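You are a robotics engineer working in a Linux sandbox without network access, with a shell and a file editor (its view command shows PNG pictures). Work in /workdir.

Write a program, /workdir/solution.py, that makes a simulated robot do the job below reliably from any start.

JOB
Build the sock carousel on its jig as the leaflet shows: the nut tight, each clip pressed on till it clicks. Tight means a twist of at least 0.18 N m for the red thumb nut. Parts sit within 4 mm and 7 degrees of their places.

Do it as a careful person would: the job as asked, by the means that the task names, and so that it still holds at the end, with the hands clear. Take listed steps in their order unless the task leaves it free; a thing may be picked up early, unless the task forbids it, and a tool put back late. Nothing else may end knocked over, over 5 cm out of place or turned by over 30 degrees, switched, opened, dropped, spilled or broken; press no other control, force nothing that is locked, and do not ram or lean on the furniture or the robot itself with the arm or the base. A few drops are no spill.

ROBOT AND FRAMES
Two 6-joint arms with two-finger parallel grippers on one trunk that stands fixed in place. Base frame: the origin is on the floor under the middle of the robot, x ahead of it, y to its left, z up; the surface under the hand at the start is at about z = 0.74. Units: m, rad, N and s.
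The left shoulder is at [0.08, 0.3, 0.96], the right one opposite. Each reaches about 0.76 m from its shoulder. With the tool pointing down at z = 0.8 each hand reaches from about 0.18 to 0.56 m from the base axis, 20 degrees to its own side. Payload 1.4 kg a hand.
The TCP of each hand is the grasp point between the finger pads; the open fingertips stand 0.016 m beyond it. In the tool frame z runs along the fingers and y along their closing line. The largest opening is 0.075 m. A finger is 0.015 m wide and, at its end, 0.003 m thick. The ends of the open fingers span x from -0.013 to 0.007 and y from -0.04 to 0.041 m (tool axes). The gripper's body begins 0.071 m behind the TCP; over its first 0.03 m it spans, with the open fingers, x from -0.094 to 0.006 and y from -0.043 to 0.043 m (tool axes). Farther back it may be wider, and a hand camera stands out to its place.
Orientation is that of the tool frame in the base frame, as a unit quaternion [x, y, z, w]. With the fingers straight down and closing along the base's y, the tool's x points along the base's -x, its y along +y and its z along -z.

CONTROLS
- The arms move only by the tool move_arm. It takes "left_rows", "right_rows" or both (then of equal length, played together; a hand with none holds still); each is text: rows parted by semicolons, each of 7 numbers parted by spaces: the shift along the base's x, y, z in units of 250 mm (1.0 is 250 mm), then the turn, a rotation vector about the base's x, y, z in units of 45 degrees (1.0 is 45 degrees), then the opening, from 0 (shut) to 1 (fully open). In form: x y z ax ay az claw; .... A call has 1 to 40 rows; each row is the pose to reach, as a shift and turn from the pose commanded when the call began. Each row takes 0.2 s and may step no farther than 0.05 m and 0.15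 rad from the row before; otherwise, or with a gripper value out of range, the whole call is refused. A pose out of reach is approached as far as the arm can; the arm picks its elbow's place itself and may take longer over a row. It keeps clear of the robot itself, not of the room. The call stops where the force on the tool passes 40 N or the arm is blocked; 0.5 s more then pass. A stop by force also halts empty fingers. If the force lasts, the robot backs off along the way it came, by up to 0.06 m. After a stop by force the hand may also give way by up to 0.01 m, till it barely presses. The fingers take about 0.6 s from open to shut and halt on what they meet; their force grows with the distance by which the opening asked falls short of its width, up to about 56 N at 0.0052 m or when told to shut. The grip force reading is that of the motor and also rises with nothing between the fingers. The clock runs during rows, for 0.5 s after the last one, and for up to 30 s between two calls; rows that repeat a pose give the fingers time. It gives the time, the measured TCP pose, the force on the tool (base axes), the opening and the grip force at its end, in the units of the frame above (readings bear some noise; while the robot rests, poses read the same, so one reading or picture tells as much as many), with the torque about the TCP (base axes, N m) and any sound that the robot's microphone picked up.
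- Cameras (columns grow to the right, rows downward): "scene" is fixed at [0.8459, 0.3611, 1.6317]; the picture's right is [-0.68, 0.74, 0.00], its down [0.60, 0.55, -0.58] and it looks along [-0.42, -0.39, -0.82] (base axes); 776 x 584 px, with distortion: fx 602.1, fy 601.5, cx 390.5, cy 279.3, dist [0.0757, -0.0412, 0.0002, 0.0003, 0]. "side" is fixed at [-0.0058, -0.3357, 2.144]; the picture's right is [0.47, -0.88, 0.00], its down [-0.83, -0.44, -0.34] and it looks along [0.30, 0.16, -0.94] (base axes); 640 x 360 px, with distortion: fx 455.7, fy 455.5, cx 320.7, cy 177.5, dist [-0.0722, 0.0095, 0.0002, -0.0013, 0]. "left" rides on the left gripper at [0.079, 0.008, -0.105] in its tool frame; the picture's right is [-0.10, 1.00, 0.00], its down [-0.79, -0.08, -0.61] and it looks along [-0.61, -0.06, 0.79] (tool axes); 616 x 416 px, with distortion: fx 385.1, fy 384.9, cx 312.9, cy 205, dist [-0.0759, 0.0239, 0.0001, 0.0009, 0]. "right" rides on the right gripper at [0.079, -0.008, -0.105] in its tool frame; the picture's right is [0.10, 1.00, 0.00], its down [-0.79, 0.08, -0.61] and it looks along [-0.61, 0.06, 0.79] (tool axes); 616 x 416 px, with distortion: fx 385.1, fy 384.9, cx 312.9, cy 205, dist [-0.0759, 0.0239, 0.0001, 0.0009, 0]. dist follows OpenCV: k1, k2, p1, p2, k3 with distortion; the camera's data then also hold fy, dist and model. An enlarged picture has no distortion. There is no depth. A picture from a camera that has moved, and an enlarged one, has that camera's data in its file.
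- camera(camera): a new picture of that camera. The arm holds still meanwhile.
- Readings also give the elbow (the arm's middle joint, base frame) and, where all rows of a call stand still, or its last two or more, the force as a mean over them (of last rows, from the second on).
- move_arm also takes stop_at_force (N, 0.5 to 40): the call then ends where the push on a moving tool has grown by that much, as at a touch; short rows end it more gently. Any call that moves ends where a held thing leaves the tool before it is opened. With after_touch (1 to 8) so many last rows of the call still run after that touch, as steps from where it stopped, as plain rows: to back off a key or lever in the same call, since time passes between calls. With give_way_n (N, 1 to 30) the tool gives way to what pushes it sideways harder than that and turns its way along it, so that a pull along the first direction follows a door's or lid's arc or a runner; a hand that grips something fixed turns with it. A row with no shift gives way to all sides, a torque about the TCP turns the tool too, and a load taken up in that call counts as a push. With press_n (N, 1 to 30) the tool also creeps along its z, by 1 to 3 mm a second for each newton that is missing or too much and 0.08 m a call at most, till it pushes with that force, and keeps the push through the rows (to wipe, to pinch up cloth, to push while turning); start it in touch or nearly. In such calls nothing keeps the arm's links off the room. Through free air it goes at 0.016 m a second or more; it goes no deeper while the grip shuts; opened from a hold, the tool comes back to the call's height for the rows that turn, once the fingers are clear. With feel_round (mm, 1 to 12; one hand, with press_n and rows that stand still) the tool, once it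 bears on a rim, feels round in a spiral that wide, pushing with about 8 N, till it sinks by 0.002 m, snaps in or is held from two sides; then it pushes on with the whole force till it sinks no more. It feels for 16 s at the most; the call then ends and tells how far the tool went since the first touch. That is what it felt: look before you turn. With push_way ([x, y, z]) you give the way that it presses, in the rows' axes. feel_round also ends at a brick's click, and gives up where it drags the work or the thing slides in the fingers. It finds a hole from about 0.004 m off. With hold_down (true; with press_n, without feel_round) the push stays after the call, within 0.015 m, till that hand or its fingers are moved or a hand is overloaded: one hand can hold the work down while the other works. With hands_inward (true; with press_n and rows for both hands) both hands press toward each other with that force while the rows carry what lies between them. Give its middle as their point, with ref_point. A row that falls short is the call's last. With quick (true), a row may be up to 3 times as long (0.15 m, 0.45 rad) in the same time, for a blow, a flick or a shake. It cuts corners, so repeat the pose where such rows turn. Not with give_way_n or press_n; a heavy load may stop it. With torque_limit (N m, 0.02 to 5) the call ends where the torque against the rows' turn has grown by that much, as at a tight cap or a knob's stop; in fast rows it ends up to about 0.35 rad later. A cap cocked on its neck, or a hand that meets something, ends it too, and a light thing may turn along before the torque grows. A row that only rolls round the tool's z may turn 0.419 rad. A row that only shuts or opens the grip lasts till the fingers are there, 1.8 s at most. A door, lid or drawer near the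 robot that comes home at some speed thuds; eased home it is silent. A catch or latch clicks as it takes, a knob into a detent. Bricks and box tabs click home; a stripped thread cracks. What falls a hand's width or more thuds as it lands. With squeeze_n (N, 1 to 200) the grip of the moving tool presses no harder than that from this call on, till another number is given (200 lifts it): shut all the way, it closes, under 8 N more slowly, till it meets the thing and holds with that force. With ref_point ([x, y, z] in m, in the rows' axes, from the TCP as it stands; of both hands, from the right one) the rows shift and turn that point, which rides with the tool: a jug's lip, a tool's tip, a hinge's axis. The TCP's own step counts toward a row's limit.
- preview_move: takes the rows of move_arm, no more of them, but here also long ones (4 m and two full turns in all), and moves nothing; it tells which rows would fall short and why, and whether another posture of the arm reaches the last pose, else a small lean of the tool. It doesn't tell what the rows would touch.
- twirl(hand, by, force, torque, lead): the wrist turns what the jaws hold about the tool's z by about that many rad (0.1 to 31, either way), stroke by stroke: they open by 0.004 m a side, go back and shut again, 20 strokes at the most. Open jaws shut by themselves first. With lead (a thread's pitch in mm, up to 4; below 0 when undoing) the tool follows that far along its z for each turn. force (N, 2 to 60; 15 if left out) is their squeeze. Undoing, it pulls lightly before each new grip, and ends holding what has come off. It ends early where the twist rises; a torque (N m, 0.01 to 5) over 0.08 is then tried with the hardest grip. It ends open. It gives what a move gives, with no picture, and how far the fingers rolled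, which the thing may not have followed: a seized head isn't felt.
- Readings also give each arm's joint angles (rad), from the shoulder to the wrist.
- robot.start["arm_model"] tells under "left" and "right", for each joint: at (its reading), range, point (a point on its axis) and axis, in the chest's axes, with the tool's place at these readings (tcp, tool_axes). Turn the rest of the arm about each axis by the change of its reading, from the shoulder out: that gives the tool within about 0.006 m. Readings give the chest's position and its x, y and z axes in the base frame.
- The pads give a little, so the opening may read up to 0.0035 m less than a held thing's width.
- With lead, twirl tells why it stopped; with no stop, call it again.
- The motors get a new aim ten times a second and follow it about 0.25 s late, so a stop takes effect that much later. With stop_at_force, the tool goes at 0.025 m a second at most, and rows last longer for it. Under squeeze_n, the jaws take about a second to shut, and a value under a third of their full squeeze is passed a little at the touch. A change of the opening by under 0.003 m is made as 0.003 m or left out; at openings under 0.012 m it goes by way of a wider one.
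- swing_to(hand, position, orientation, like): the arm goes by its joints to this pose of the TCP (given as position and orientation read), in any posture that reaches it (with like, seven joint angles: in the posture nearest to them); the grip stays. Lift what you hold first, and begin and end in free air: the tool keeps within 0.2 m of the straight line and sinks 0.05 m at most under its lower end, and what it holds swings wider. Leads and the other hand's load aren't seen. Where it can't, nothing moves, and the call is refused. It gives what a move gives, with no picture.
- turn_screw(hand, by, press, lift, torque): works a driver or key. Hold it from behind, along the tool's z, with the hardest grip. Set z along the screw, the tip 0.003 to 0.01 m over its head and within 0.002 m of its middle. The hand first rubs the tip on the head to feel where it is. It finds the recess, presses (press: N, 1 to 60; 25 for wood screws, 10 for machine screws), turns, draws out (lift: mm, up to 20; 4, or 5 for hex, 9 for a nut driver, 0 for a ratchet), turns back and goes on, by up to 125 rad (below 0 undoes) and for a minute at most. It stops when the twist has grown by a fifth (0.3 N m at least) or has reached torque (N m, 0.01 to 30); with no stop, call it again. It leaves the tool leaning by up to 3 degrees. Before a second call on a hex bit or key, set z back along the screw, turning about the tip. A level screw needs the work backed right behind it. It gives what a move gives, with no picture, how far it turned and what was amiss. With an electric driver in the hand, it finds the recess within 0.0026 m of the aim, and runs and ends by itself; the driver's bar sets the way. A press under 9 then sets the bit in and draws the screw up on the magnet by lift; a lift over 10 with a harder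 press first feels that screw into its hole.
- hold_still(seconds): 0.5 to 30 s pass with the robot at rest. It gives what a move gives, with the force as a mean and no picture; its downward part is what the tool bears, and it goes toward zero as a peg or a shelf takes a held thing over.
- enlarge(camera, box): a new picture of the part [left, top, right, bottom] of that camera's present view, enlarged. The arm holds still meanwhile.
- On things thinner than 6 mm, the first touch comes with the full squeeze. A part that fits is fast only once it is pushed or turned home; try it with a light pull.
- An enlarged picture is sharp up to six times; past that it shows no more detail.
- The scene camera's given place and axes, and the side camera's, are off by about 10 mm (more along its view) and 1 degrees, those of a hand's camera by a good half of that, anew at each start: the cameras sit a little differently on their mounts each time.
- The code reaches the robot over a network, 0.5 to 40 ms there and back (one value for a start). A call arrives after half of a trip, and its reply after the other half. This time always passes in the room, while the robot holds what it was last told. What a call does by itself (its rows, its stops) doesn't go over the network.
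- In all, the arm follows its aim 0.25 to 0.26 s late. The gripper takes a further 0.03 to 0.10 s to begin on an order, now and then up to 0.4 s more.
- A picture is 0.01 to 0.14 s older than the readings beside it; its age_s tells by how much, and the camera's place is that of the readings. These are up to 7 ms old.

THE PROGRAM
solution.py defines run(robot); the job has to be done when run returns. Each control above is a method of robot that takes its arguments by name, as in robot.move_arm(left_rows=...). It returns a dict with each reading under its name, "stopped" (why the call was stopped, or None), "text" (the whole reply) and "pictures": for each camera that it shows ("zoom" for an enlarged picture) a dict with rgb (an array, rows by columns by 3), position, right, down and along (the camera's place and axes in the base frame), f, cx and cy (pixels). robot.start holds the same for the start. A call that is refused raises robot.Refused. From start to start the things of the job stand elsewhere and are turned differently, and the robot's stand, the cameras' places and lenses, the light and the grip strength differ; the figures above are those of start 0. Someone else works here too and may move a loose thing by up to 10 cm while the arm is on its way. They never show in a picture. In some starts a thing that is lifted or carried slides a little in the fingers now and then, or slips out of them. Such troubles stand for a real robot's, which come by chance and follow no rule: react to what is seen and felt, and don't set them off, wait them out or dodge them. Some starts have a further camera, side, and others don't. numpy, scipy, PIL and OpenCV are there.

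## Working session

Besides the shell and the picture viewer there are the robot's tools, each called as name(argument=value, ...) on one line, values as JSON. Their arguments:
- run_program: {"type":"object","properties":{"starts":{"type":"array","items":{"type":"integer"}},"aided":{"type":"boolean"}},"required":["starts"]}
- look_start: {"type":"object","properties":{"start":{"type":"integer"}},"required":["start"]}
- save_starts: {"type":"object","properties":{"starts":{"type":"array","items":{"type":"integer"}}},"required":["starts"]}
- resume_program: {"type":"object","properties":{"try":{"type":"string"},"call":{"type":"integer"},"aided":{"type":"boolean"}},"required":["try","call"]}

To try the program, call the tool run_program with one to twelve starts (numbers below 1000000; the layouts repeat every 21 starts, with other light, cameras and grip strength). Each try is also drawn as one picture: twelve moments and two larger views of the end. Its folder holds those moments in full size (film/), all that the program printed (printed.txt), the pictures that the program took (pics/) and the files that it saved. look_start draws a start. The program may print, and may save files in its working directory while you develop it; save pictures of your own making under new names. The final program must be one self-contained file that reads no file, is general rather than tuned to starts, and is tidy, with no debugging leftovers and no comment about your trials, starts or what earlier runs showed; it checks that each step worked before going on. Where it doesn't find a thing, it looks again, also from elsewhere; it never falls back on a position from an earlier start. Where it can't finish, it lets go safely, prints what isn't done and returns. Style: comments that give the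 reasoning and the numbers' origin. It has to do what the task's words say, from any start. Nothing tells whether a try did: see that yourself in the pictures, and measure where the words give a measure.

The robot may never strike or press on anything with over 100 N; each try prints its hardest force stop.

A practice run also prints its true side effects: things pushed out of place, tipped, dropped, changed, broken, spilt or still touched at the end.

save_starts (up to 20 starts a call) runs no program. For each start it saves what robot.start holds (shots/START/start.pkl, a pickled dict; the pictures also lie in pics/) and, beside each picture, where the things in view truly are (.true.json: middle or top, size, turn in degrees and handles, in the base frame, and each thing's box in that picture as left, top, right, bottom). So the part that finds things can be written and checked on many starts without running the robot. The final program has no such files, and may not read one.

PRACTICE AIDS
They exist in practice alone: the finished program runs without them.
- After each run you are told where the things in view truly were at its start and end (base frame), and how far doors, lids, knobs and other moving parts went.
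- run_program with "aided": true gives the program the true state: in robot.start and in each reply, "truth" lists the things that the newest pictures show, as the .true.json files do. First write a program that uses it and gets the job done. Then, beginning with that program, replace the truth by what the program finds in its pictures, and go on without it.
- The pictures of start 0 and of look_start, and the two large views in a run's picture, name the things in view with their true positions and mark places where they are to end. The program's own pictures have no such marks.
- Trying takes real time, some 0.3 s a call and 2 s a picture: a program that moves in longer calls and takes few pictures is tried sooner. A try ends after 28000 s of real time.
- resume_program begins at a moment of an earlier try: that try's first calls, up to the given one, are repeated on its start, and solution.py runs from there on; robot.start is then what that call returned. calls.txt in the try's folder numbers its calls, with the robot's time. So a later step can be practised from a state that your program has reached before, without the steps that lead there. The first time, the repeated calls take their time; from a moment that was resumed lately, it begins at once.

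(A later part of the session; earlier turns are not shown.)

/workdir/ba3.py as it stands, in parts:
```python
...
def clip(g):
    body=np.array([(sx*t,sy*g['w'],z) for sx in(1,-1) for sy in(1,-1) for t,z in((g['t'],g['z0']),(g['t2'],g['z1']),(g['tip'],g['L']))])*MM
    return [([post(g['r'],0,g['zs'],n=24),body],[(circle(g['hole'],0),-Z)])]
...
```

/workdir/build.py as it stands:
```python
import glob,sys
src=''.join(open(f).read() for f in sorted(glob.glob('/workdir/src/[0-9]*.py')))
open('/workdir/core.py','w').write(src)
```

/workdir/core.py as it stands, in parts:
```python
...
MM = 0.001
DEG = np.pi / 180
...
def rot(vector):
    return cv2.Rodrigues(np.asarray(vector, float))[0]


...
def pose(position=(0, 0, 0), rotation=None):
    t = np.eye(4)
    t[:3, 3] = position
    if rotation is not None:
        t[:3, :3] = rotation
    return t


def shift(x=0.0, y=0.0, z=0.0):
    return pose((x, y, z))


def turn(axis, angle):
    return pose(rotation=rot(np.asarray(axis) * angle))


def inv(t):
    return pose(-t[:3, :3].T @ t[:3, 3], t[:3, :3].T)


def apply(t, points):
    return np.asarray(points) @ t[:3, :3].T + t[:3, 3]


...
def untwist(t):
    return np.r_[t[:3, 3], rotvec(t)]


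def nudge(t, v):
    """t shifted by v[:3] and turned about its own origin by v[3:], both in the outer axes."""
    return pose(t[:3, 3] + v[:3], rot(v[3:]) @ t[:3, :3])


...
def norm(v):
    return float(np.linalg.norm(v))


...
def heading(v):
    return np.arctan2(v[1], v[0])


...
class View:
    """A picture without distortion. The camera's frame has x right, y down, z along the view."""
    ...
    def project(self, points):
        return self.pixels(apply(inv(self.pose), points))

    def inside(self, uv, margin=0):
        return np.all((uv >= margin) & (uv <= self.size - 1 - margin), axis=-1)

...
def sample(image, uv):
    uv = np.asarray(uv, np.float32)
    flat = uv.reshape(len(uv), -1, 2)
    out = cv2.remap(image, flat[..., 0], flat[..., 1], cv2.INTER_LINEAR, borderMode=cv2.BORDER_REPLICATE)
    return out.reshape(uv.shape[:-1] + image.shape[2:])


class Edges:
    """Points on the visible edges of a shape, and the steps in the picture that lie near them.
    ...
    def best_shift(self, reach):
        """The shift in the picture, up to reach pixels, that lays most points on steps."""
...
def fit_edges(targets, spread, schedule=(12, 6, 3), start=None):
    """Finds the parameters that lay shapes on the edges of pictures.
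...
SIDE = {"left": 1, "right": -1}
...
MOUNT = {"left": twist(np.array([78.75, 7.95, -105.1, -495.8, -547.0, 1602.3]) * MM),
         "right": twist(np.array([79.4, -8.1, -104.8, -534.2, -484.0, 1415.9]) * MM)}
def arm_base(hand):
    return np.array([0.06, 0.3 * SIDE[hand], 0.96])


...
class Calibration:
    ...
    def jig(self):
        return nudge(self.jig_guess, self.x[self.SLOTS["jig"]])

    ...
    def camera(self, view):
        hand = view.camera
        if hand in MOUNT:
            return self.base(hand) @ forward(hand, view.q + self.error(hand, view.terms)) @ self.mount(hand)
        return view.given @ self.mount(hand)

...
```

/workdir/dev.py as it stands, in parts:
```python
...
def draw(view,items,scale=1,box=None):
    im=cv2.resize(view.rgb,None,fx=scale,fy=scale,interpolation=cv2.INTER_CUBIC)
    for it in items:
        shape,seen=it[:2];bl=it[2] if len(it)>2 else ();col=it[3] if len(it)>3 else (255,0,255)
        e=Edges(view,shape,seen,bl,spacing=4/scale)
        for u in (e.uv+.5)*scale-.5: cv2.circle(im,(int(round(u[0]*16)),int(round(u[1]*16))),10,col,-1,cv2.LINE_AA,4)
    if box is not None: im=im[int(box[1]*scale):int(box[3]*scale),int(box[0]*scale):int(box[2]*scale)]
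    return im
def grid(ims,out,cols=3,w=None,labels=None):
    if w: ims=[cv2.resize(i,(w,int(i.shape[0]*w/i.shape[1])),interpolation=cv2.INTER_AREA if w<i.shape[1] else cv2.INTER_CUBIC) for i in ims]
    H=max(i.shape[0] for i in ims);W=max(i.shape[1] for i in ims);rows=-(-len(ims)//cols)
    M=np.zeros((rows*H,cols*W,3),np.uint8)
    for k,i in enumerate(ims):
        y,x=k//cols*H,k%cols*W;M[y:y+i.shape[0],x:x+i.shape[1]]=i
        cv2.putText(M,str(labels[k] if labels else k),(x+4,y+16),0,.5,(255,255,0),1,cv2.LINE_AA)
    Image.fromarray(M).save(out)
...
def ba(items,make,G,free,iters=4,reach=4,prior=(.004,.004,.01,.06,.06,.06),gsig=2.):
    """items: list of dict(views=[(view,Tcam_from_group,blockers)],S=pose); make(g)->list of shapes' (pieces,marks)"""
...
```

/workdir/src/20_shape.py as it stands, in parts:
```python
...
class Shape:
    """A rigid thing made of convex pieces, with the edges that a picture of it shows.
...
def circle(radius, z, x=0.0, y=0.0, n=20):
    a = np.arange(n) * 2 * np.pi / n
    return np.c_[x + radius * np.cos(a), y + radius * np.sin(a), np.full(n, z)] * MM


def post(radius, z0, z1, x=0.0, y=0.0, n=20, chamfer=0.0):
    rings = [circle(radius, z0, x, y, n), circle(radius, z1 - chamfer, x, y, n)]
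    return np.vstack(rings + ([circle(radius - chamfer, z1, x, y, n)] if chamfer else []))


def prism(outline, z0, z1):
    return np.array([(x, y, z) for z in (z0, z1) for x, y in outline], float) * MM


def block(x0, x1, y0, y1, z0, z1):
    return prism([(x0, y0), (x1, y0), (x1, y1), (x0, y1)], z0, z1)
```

```bash
cd /workdir; cat > src/45_things.py <<'E'


# ---------------------------------------------------------------- the things, measured from pictures (mm)

TABLE = 0.74
JIG_TOP = TABLE + 80 * MM
SLOT_TURN = 72 * DEG
PIN_RADIUS = 21.0

# The jig's frame: the origin in the middle of the hub's plate, x along one of its five slots.
HUB = Shape([post(30, -7.5, 0, n=40), post(3.9, 0, 34.5)]
            + [apply(turn(Z, k * SLOT_TURN), post(3, 0, 9, PIN_RADIUS, n=16)) for k in range(5)]
            + [apply(turn(Z, (k + 0.5) * SLOT_TURN), prism([(14, 0), (29.8, 10.4), (29.8, -10.4)], 0, 5.6))
               for k in range(5)])
# The rim's edges are chamfered, and show 2 mm below its top.
RIM = Shape([post(128.2, -10.4, -2, n=96)], [(circle(65.9, -2, n=64), Z)])

# The leaflet's frame: the origin under the middle of its lower edge, x away from the reader.
LEAFLET_LEAN = turn(Y, 30 * DEG)
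LEAFLET = Shape([apply(shift(z=8 * MM) @ LEAFLET_LEAN, block(0, 3, -210, 210, 0, 305))])
BOARD_TOP = 12.0
BOARD = Shape([block(-145, 145, -64, 64, 0, BOARD_TOP)])


def fingers(opening, top=5):
    """Both fingers in the tool's frame, down to their top-th section. A section gives its z, the
    x of the back edge, and the y of the inner face and of the outer face in front and behind."""
    sections = [(15, -4.5, 0.1, 2.8, 2.8), (2.4, -17.9, 0.4, 5, 4.5), (-12, -26.7, 0.7, 7.6, 7.7),
                (-27.2, -37.4, 1, 13.9, 14.6), (-46, -70, 1.3, 21.8, 18.4), (-56, -94, 1.5, 25.5, 22)][:top + 1]
    rings = [[(6.2, inner, z), (6.2, front, z), (back, inner, z), (back, behind, z)]
             for z, back, inner, front, behind in sections]
    return [(np.array(a + b) * MM + Y * opening / 2) * [1, side, 1] for side in (1, -1) for a, b in zip(rings, rings[1:])]
E
cat > src/50_find.py <<'E'


# ---------------------------------------------------------------- finding the fixed things

def grid_of(*axes):
    return np.stack(np.meshgrid(*axes, indexing="ij"), -1).reshape(-1, len(axes))


def find_rim(view):
    """The likeliest middle of the jig in a view, and a score that is near 1 for a clear sight.

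    Seen from above at its height, the jig is a wooden ring round a grey hub."""
    cell = 4 * MM
    xs, ys = np.arange(0, 1.0, cell), np.arange(-0.8, 0.8, cell)
    uv = view.project(grid_of(xs, ys, [JIG_TOP])).reshape(len(xs), len(ys), 2)
    _, red, yellow = sample(view.tones, np.clip(uv, -9, 9999)).transpose(2, 0, 1)
    # Wood is yellower than it is red; the floor's tiles are the other way round.
    wood = np.clip((yellow - 0.08) / 0.12, 0, 1) * np.clip((1.05 * yellow - red) / 0.06, 0, 1) * (red > 0.02)
    wood = (wood * view.inside(uv)).astype(np.float32)
    radius = np.hypot(*np.mgrid[-42:43, -42:43]) * cell / MM

    def share(inner, outer):
        ring = ((radius >= inner) & (radius < outer)).astype(np.float32)
        return cv2.filter2D(wood, -1, ring / ring.sum(), borderType=cv2.BORDER_CONSTANT)

    score = share(40, 125) * (1 - share(0, 24)) * (1 - share(133, 160))
    i, j = np.unravel_index(score.argmax(), score.shape)
    return np.array([xs[i], ys[j], JIG_TOP]), float(score[i, j])


def outline_scores(view, corners, places, blur):
    """How well a flat outline lies on a picture's edges, for each place (x, y, heading)."""
    image = cv2.GaussianBlur(view.tones, (0, 0), blur)
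    dx, dy = (cv2.Sobel(image, -1, *d) * blur / 4 for d in ((1, 0), (0, 1)))
    sides = np.roll(corners, -1, axis=0) - corners
    points = (corners[:, None] + np.linspace(0.06, 0.94, 8)[:, None] * sides[:, None]).reshape(-1, 3)
    ahead = points + np.repeat(sides, 8, axis=0) * 0.01
    scores = []
    for some in np.array_split(places, len(places) // 5000 + 1):
        c, s = np.cos(some[:, 2:]), np.sin(some[:, 2:])
        uv, further = (view.project(np.stack([some[:, :1] + c * p[:, 0] - s * p[:, 1], some[:, 1:2] + s * p[:, 0] + c * p[:, 1],
                                              0 * c + p[:, 2]], -1)) for p in (points, ahead))
        tx, ty = ((further - uv) / np.linalg.norm(further - uv, axis=2, keepdims=True)).transpose(2, 0, 1)[..., None]
        gx, gy = sample(dx, np.clip(uv, -9, 9999)), sample(dy, np.clip(uv, -9, 9999))
        fit = np.linalg.norm(gx * ty - gy * tx, axis=2) - 2 * np.linalg.norm(gx * tx + gy * ty, axis=2)
        scores.append((np.clip(fit / 0.12, 0, 1) * view.inside(uv, 3)).mean(axis=1))
    return np.concatenate(scores)


def on_table(x, y, yaw):
    return pose((x, y, TABLE), rot(Z * yaw))


def find_flat(views, shape, corners, places):
    """The pose on the table, among places, at which the outline of a big flat thing fits best."""
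    scores = sum(outline_scores(v, corners + TABLE * Z, places, 2.5) for v in views)
    guess = on_table(*places[scores.argmax()])
    # Each camera's own error counts as a further shift of the thing in its view.
    targets = [(v, shape, lambda x, v=v, k=k: inv(v.pose) @ nudge(guess, np.r_[x[:2] + x[3 + 2 * k:5 + 2 * k], 0, 0, 0, x[2]]), ())
               for k, v in enumerate(views)]
    x, _, matched = fit_edges(targets, [0.01, 0.01, 0.05] + [s for v in views for s in [MM if v.camera in MOUNT else 8 * MM] * 2], (10, 6, 3))
    return nudge(guess, np.r_[x[:2], 0, 0, 0, x[2]]), max(matched)


def round_jig(jig, distances, bearings, turns):
    """Places at these distances and bearings from the jig, turned from their bearing by turns."""
    d, bearing, off = grid_of(distances, bearings, turns).T
    return np.c_[jig[0] + d * np.cos(bearing), jig[1] + d * np.sin(bearing), bearing + off]


def find_leaflet(views, jig):
    """The leaflet stands beyond the jig and faces the robot."""
    corners = apply(shift(z=8 * MM) @ LEAFLET_LEAN, np.array([(0, -210, 0), (0, 210, 0), (0, 210, 305), (0, -210, 305)]) * MM)
    places = round_jig(jig, np.arange(0.17, 0.42, 0.008), np.arange(-70, 71, 2) * DEG, np.arange(-36, 37, 2) * DEG)
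    return find_flat(views, LEAFLET, corners, places)


def find_board(views, jig):
    """The peg board lies beside the jig, with a long side toward it."""
    corners = np.array([(-145, -64, 10), (145, -64, 10), (145, 64, 10), (-145, 64, 10)]) * MM
    places = round_jig(jig, np.arange(0.2, 0.4, 0.008), np.arange(-160, -19, 1.6) * DEG, np.arange(60, 121, 3) * DEG)
    return find_flat(views, BOARD, corners, places)
E
python3 build.py; cat > t.py <<'E'
from dev import *
import time
ims=[];out={}
for s in range(20):
    P=pickle.load(open(f'shots/{s}/start.pkl','rb'))['pictures'];V=[View(P[k],k) for k in P];t=time.time()
    R=[find_rim(v) for v in V];J=max(R,key=lambda r:r[1])[0]
    F=[v for v in V if v.camera in('scene','side')]
    L,sl=find_leaflet(F,J);B,sb=find_board(F,J);out[s]=J,L,B
    l=apply(inv(L),J);b=inv(L)@B
    print(s,J[:2],[(v.camera[:2],round(r[1],2),round(norm(r[0]-J)*1e3)) for v,r in zip(V,R)],'leaf',round(heading(L[:3,0])/DEG),round(sl,2),l[:2],'board',b[:2,3]-l[:2],round(heading(b[:3,0])/DEG),round(sb,2),round(time.time()-t,1))
    v=F[s%2];ims.append(draw(v,[(RIM,inv(v.pose)@pose(J)),(LEAFLET,inv(v.pose)@L),(BOARD,inv(v.pose)@B)]))
grid(ims,'v/a.png',5,400);pickle.dump(out,open('layout.pkl','wb'))
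E
OMP_NUM_THREADS=1 python3 t.py
```

```text
0 [ 0.472 -0.12 ] [('sc', 0.68, 0), ('ri', 0.65, 16), ('le', 0.36, 183), ('si', 0.54, 20)] leaf 0 0.61 [-0.213 -0.077] board [-0.019 -0.281] 0 0.5 2.6
1 [0.404 0.336] [('sc', 0.32, 201), ('ri', 0.24, 604), ('le', 0.69, 0), ('si', 0.51, 20)] leaf 32 0.57 [-0.271 -0.121] board [ 0.048 -0.335] 11 0.34 2.6
2 [0.352 0.052] [('sc', 0.94, 0), ('ri', 0.83, 8), ('le', 0.85, 20), ('si', 0.31, 214)] leaf 11 0.55 [-0.23   0.167] board [-0.076 -0.281] -12 0.63 2.6
3 [0.48 0.04] [('sc', 0.51, 24), ('ri', 0.28, 382), ('le', 0.64, 12), ('si', 0.67, 0)] leaf 10 0.62 [-0.266  0.115] board [-0.074 -0.286] -9 0.5 2.6
4 [0.48  0.292] [('sc', 0.47, 23), ('ri', 0.07, 381), ('le', 0.69, 0), ('si', 0.54, 20)] leaf -7 0.41 [-0.193 -0.15 ] board [-0.001 -0.296] 6 0.53 2.6
5 [0.404 0.056] [('sc', 0.32, 34), ('ri', 0.37, 41), ('le', 0.67, 22), ('si', 0.75, 0)] leaf -11 0.47 [-0.293 -0.13 ] board [ 0.029 -0.294] 11 0.74 2.6
6 [0.456 0.   ] [('sc', 0.54, 0), ('ri', 0.51, 13), ('le', 0.3, 152), ('si', 0.39, 17)] leaf -8 0.47 [-0.256  0.036] board [ 0.023 -0.285] 9 0.53 2.6
7 [ 0.468 -0.108] [('sc', 0.85, 16), ('ri', 0.4, 291), ('le', 0.35, 33), ('si', 1.0, 0)] leaf 5 0.68 [-0.254  0.109] board [-0.045 -0.277] -5 0.58 2.5
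8 [ 0.412 -0.156] [('sc', 0.66, 34), ('ri', 0.66, 0), ('le', 0.28, 86), ('si', 0.33, 915)] leaf -6 0.59 [-0.266 -0.003] board [ 0.007 -0.282] 6 0.84 2.6
9 [0.424 0.   ] [('sc', 0.71, 27), ('ri', 0.83, 9), ('le', 0.71, 20), ('si', 0.87, 0)] leaf 0 0.5 [-0.225  0.122] board [-0.033 -0.282] 0 0.77 2.5
10 [ 0.444 -0.02 ] [('sc', 0.8, 0), ('ri', 0.35, 270), ('le', 0.77, 45), ('si', 0.68, 34)] leaf 9 0.31 [-0.294  0.021] board [-0.074 -0.268] -8 0.75 2.5
11 [0.456 0.1  ] [('sc', 0.37, 448), ('ri', 0.36, 441), ('le', 0.85, 0), ('si', 0.5, 12)] leaf -7 0.53 [-0.287 -0.018] board [ 0.029 -0.296] 8 0.52 2.6
12 [ 0.424 -0.032] [('sc', 0.85, 0), ('ri', 0.68, 4), ('le', 0.81, 12), ('si', 0.47, 29)] leaf -3 0.58 [-0.272  0.076] board [-0.008 -0.294] 2 0.58 2.6
13 [0.652 0.724] [('sc', 0.32, 528), ('ri', 0.32, 878), ('le', 0.29, 803), ('si', 0.34, 0)] leaf -7 0.16 [-0.304  0.259] board [ 0.153 -0.355] 7 0.14 2.5
14 [ 0.436 -0.016] [('sc', 0.59, 41), ('ri', 0.48, 45), ('le', 0.78, 0), ('si', 0.72, 37)] leaf 2 0.72 [-0.264  0.017] board [ 0.002 -0.273] -1 0.49 2.4
15 [0.476 0.1  ] [('sc', 0.56, 23), ('ri', 0.33, 277), ('le', 0.66, 22), ('si', 0.95, 0)] leaf 9 0.46 [-0.236  0.137] board [-0.073 -0.274] -10 0.8 2.5
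16 [ 0.42  -0.168] [('sc', 0.65, 0), ('ri', 0.56, 18), ('le', 0.25, 432), ('si', 0.42, 18)] leaf 8 0.76 [-0.277 -0.057] board [-0.061 -0.276] -8 0.76 2.5
17 [0.468 0.016] [('sc', 0.56, 29), ('ri', 0.31, 281), ('le', 0.26, 58), ('si', 0.94, 0)] leaf 0 0.53 [-0.218 -0.015] board [-0.025 -0.288] 0 0.7 2.6
18 [ 0.36 -0.1 ] [('sc', 0.71, 22), ('ri', 0.87, 0), ('le', 0.61, 8), ('si', 0.44, 9)] leaf 11 0.54 [-0.284  0.033] board [-0.079 -0.292] -12 0.72 2.6
19 [0.412 0.068] [('sc', 0.61, 9), ('ri', 0.35, 417), ('le', 0.82, 0), ('si', 0.47, 29)] leaf 3 0.51 [-0.287  0.021] board [-0.04 -0.3 ] -4 0.62 2.5
```

View /workdir/v/a.png

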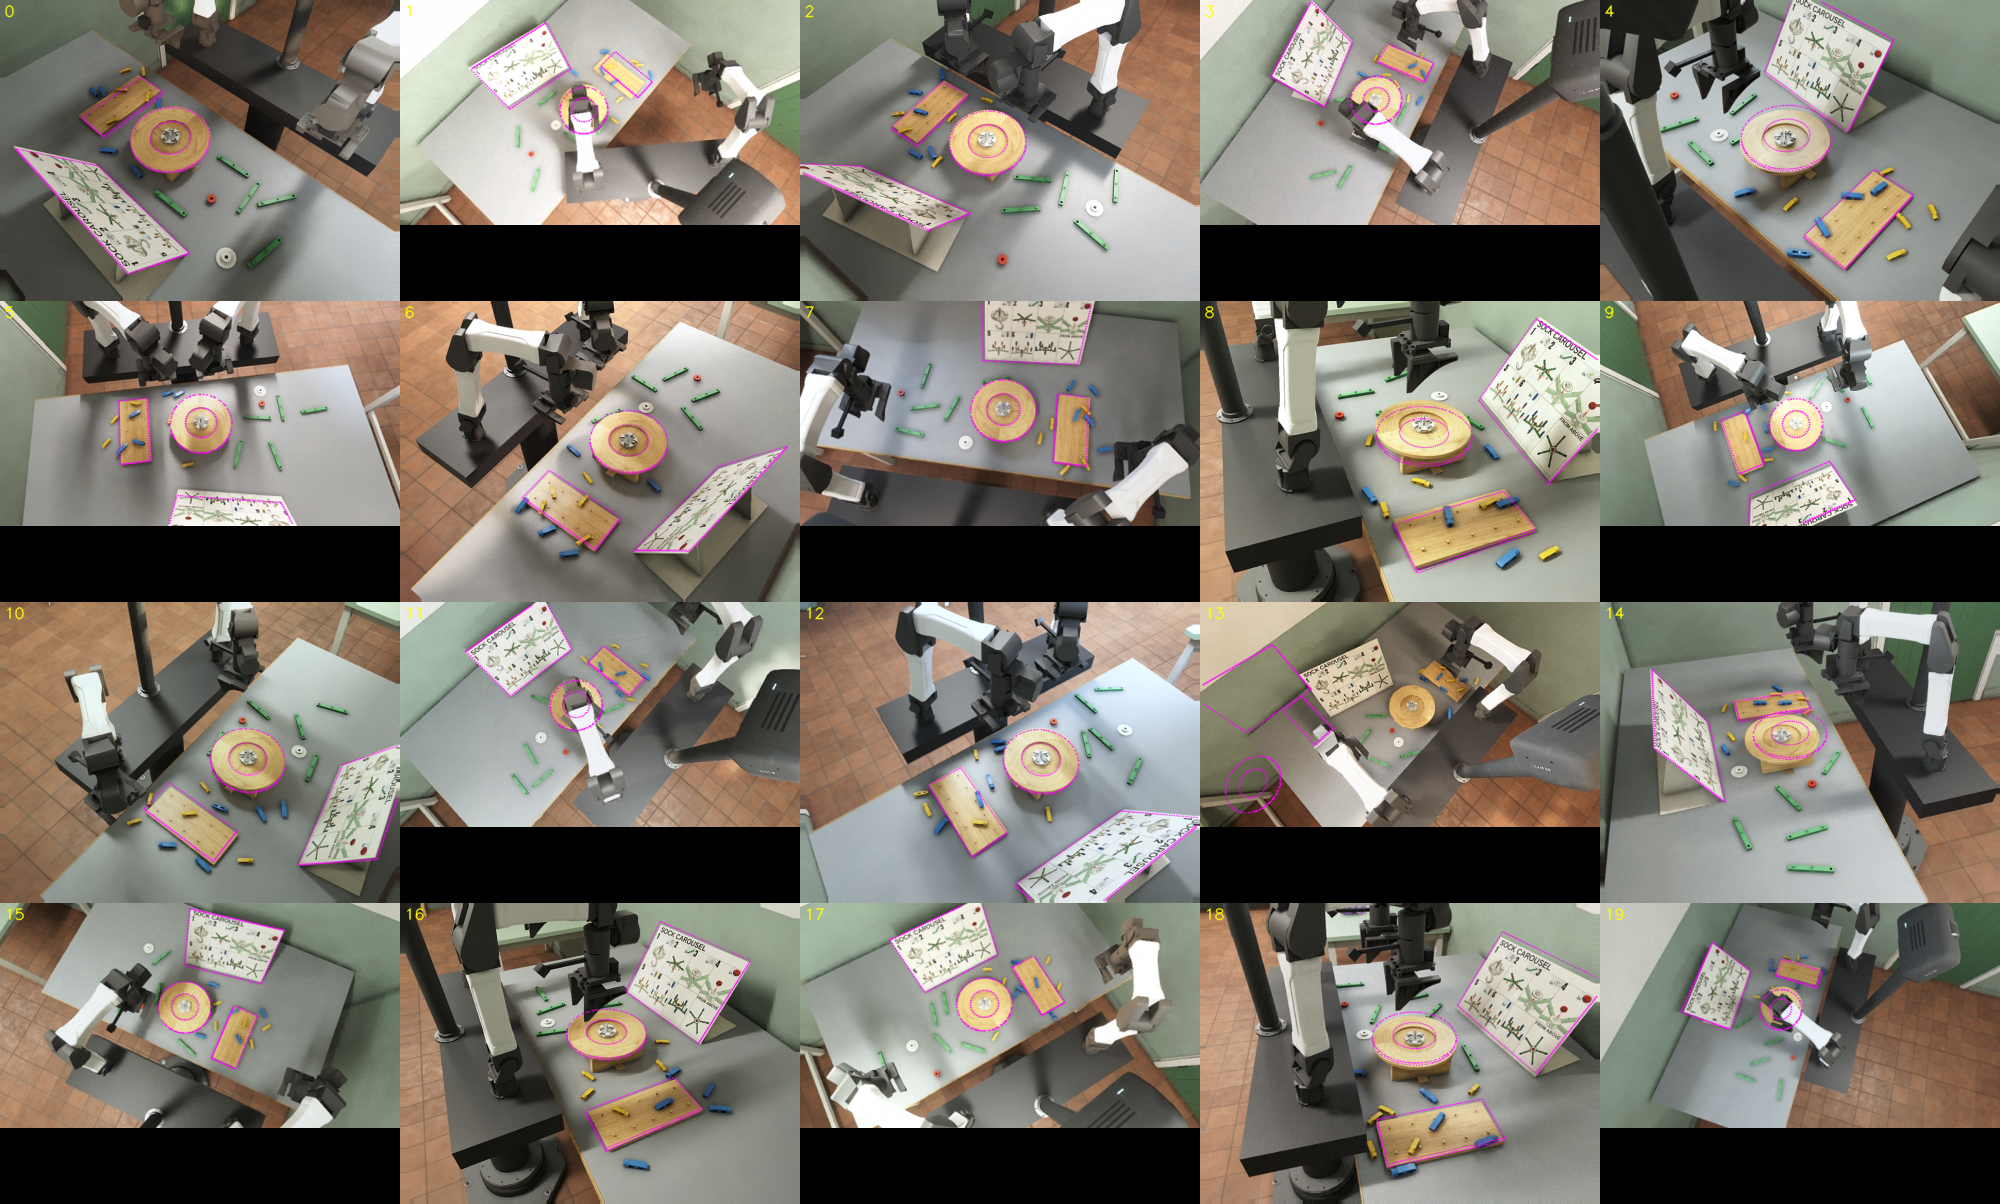

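```bash
cd /workdir; head -5 runs/005_start0/calls.txt | cut -c1-250; cat > t.py <<'E'
from dev import *
T=pickle.load(open('alltruth.pkl','rb'));L=pickle.load(open('layout.pkl','rb'))
print(type(T),list(T.keys())[:3] if isinstance(T,dict) else '',T[0][0] if not isinstance(T[0],dict) else list(T[0].items())[0])
V=[View(l['pic']) for l in pickle.load(open('runs/004_start0/log.pkl','rb')) if l['tag']=='jig']
P=pickle.load(open('shots/8/start.pkl','rb'))['pictures']['scene']['rgb'][150:400,300:580]
Q=pickle.load(open('shots/18/start.pkl','rb'))['pictures']['scene']['rgb'][180:400,300:560]
grid([V[0].rgb,P,Q],'v/a.png',3,560)
E
python3 t.py
```

```text
1 3.2 s move_arm
2 6.7 s move_arm
3 8.0 s move_arm
4 8.0 s camera
5 8.0 s enlarge
<class 'dict'> [0, 1, 2] {'name': 'carousel arm', 'centre': [0.434, 0.199, 0.75], 'size': [0.124, 0.014, 0.02], 'yaw': 5.0, 'tilt': 0, 'foot_top_z': [0.74, 0.76], 'box': [204, 78, 254, 179]}
```

View /workdir/v/a.png

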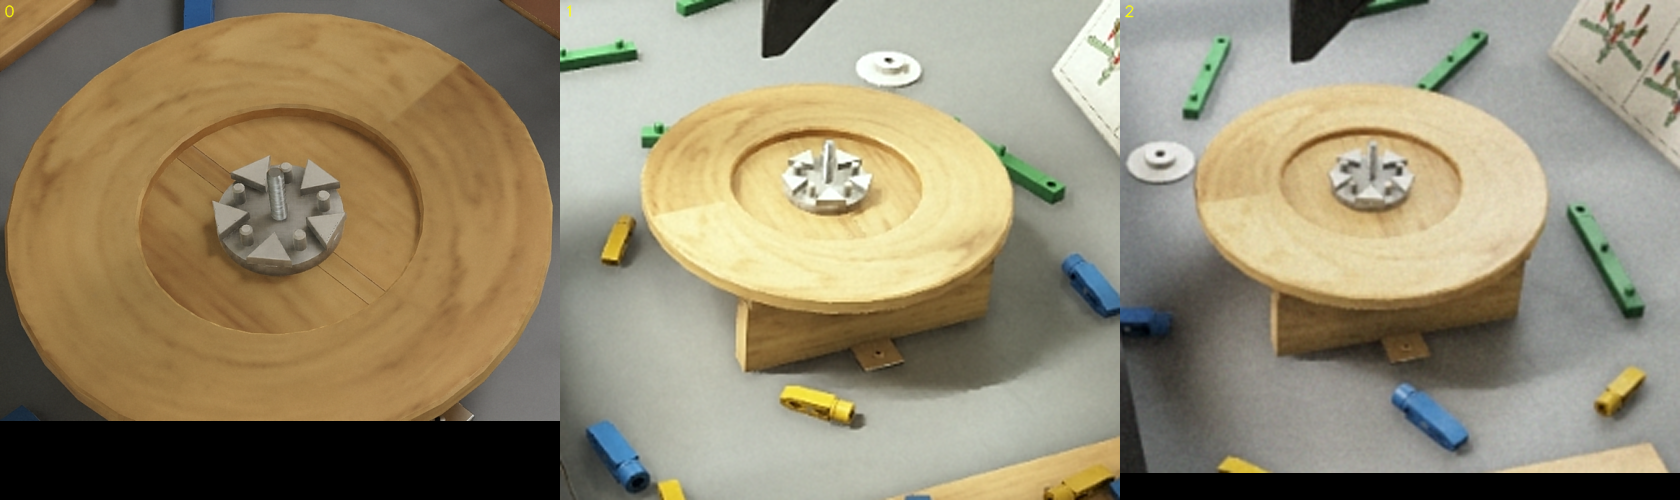

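```bash
cd /workdir; cat > t.py <<'E'
from dev import *
T=pickle.load(open('alltruth.pkl','rb'));L=pickle.load(open('layout.pkl','rb'))
for s in range(20):
    if s==13: continue
    J=L[s][0];o=[];far=[]
    for t in T[s]:
        c=np.array(t['centre']);a=np.array([np.cos(t['yaw']*DEG),np.sin(t['yaw']*DEG),0]);h=max(t['size'])/2
        d=norm((c-J)[:2]);e=min(norm((c+k*h*a-J)[:2]) for k in np.linspace(-1,1,9))
        nm=t['name'].split()[0][:3]
        if d<.19: o.append(f"{nm}{d*1e3:.0f}/{e*1e3:.0f}")
        r=min(norm(c[:2]-arm_base(k)[:2]) for k in SIDE)
        if r>.54 or r<.25: far.append(f"{nm}{r*1e3:.0f}")
    print(s,'jig',[round(norm((J-arm_base(k))[:2]),2) for k in SIDE],'near',*o,'| reach',*far)
E
python3 t.py
```

```text
0 jig [0.59, 0.45] near | reach car608 cla559 blu553
1 jig [0.35, 0.72] near car152/152 car174/167 cla175/168 | reach car206 yel606 yel681 yel651 blu705 blu561 blu576
2 jig [0.38, 0.46] near car188/141 | reach car240 red576 yel236 blu123
3 jig [0.49, 0.54] near car158/158 car161/101 yel171/166 yel177/173 yel154/151 blu178/156 | reach car604 red618 yel554 blu605
4 jig [0.42, 0.73] near car165/159 car138/120 yel182/165 blu189/166 | reach car552 car549 red591 yel552 yel609 blu231 blu556
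5 jig [0.42, 0.5] near yel144/142 yel186/174 blu183/182 | reach cla216 yel221 yel582
6 jig [0.5, 0.5] near car178/177 yel168/168 blu163/135 | reach blu600
7 jig [0.58, 0.45] near car160/160 yel175/168 | reach car611 yel224 blu581
8 jig [0.58, 0.38] near car182/168 yel150/150 yel138/132 | reach car585 cla560 yel185 blu162
9 jig [0.47, 0.47] near cla189/180 blu162/156 blu184/158 | reach car226 yel215 blu210
10 jig [0.5, 0.48] near car190/175 yel166/160 blu165/139 blu166/145 | reach car558 car236 red250 yel166 yel208 yel546 blu598
11 jig [0.44, 0.56] near car186/132 yel137/117 | reach car581 yel588 blu246
12 jig [0.49, 0.45] near yel174/150 blu178/161 | reach car218 car559 yel200 yel249
14 jig [0.49, 0.47] near car168/168 blu179/164 | reach car600 cla618 yel593 yel568 yel250
15 jig [0.46, 0.58] near car171/164 yel179/167 yel162/139 blu190/179 blu166/146 | reach car614 cla651 yel567 blu554 blu651
16 jig [0.59, 0.38] near yel177/159 yel139/137 yel186/163 | reach yel215 yel550 blu567 blu562
17 jig [0.5, 0.52] near car187/173 yel150/139 yel181/160 | reach car547 red244 yel611 blu543 blu208
18 jig [0.5, 0.36] near car183/180 blu183/159 blu169/145 | reach car207 red133 yel139 yel174 yel150 yel244 blu206
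19 jig [0.42, 0.51] near yel173/150 | reach car578 cla229 red199 yel615 blu163
```

```bash
cd /workdir; cat > t.py <<'E'
from dev import *
ims=[]
SH=Shape([block(-110,150,-420,420,850,892)]);M=Shape([post(25,892,1400,-20,0)])
for s,c in((0,'scene'),(5,'scene'),(8,'scene'),(12,'scene'),(18,'scene'),(5,'side')):
    v=View(pickle.load(open(f'shots/{s}/start.pkl','rb'))['pictures'][c],c)
    ims.append(draw(v,[(SH,inv(v.pose)),(M,inv(v.pose))]))
grid(ims,'v/a.png',3,640)
T=pickle.load(open('alltruth.pkl','rb'))
for s in(1,2,18): print(s,[(t['name'][:3],*np.round(t['centre'],2).tolist(),t['yaw']) for t in T[s] if t['centre'][0]<.23 or t['centre'][0]>.6])
E
python3 t.py
```

```text
1 [('car', 0.04, 0.61, 0.75, 163.0), ('red', 0.17, 0.63, 0.75, -80.0), ('yel', 0.65, 0.16, 0.76, 91.0), ('yel', 0.67, 0.0, 0.75, 64.0), ('yel', 0.65, -0.02, 0.75, 89.0), ('blu', 0.75, 0.18, 0.75, -78.0), ('blu', 0.63, 0.37, 0.75, -133.0)]
2 [('car', 0.22, 0.48, 0.75, 22.0), ('red', 0.64, 0.31, 0.75, 156.0), ('yel', 0.18, -0.1, 0.75, 103.0), ('blu', 0.18, -0.33, 0.75, 47.0)]
18 [('car', 0.23, 0.42, 0.75, -3.0), ('red', 0.19, 0.26, 0.75, -128.0), ('yel', 0.2, -0.31, 0.75, 33.0), ('yel', 0.18, -0.4, 0.75, 97.0), ('blu', 0.18, -0.13, 0.75, 160.0)]
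```

View /workdir/v/a.png

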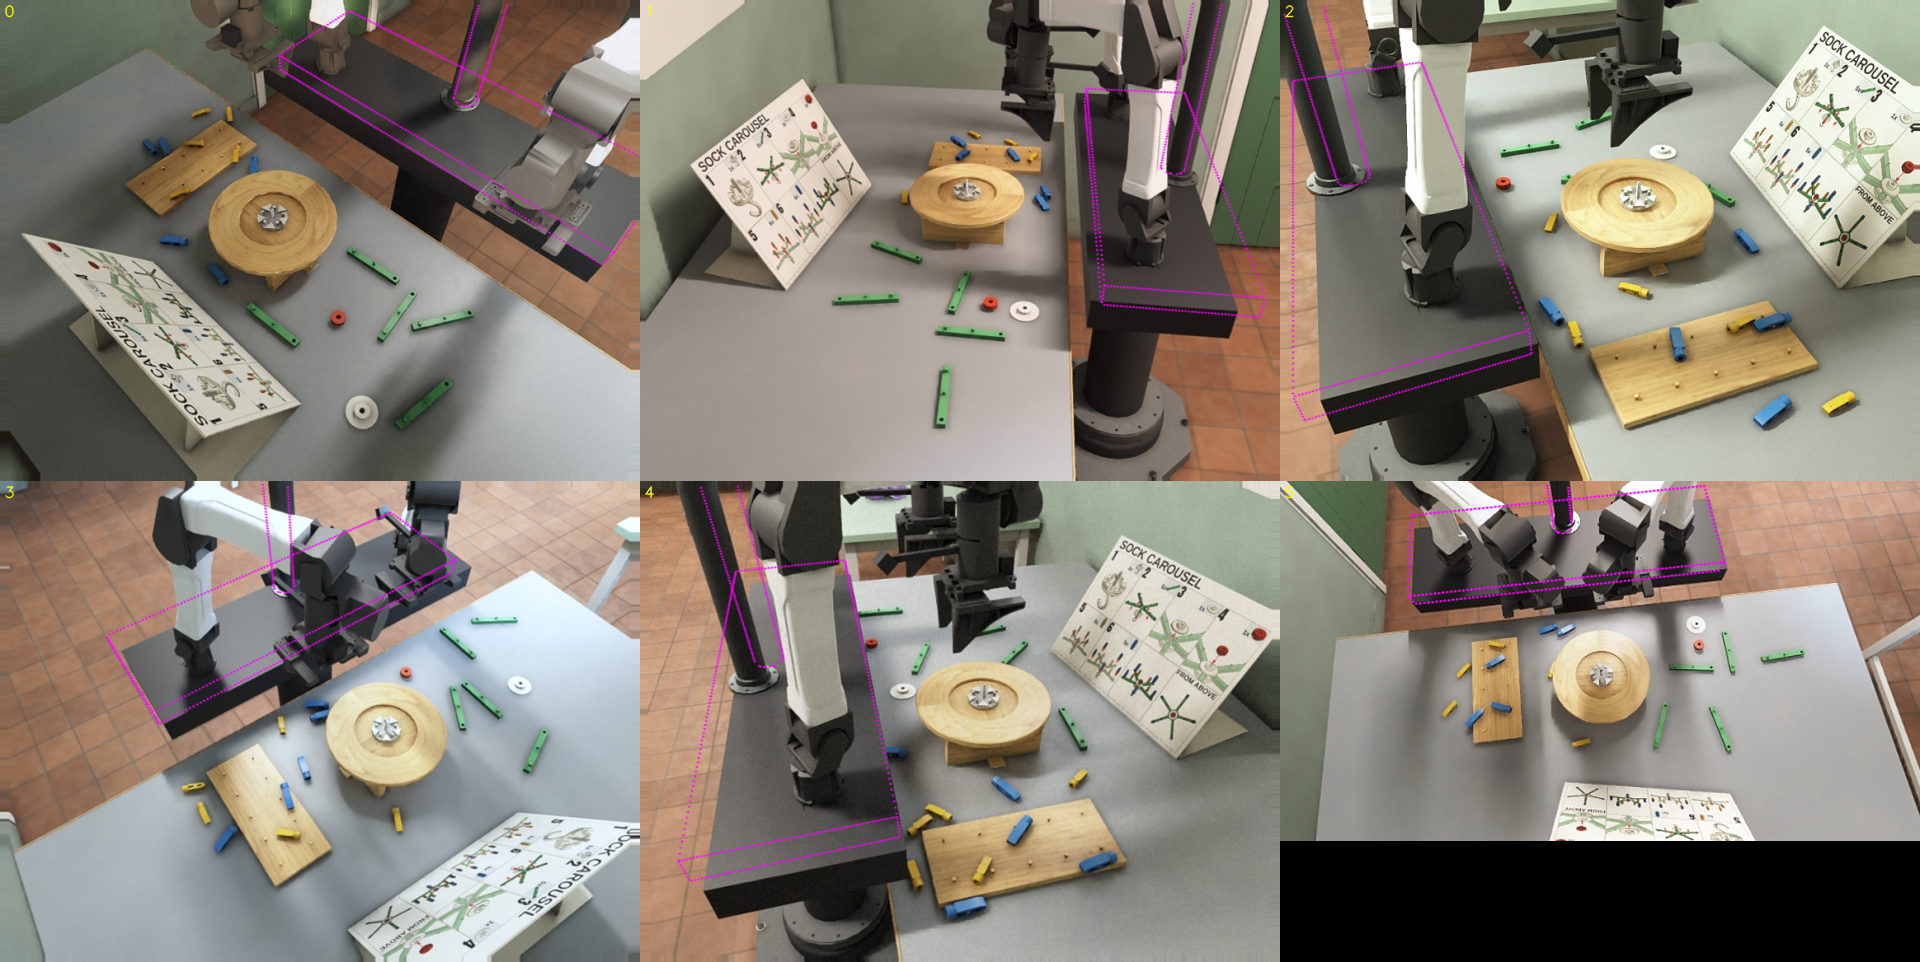

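```bash
cd /workdir; cat > t.py <<'E'
from dev import *
items=[]
for s in range(20):
  for c in('scene','side'):
    v=View(pickle.load(open(f'shots/{s}/start.pkl','rb'))['pictures'][c],c);items.append(dict(views=[(v,np.eye(4),())],S=inv(v.pose),prior=(.01,.01,.02,.017,.017,.017)))
g=dict(x0=-80.,x1=160.,y=440.,z0=815.,z1=880.)
mk=lambda g:[([block(g['x0'],g['x1'],-g['y'],g['y'],g['z0'],g['z1'])],[])]
items=[i for i in items if len(Edges(i['views'][0][0],Shape(*mk(g)[0]),i['S']))>60]
for i in items:
    v=i['views'][0][0];d,sc=Edges(v,Shape(*mk(g)[0]),i['S']).best_shift(20);i['S']=pose(rotation=rot([-d[1]/v.f,d[0]/v.f,0]))@i['S']
for r in(12,8,5,4): g=ba(items,mk,g,list(g),3,r,gsig=10)
D=np.array([untwist(i['views'][0][0].pose@i['S']) for i in items if i['score']>.3]);C=np.array([apply(i['views'][0][0].pose@i['S'],[.04,0,.85])-[.04,0,.85] for i in items if i['score']>.3]);print(len(C),np.median(C,0),C.std(0))
E
OMP_NUM_THREADS=1 python3 t.py
```

```text
score 0.745 {'x0': -88.84, 'x1': 147.77, 'y': 436.63, 'z0': 821.91, 'z1': 882.61}
score 0.721 {'x0': -87.94, 'x1': 148.61, 'y': 436.58, 'z0': 821.7, 'z1': 882.23}
score 0.674 {'x0': -87.0, 'x1': 149.26, 'y': 435.74, 'z0': 822.34, 'z1': 882.9}
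score 0.653 {'x0': -86.13, 'x1': 149.85, 'y': 434.57, 'z0': 823.21, 'z1': 883.78}
40 [ 0.018  0.002 -0.006] [0.014 0.016 0.013]
```

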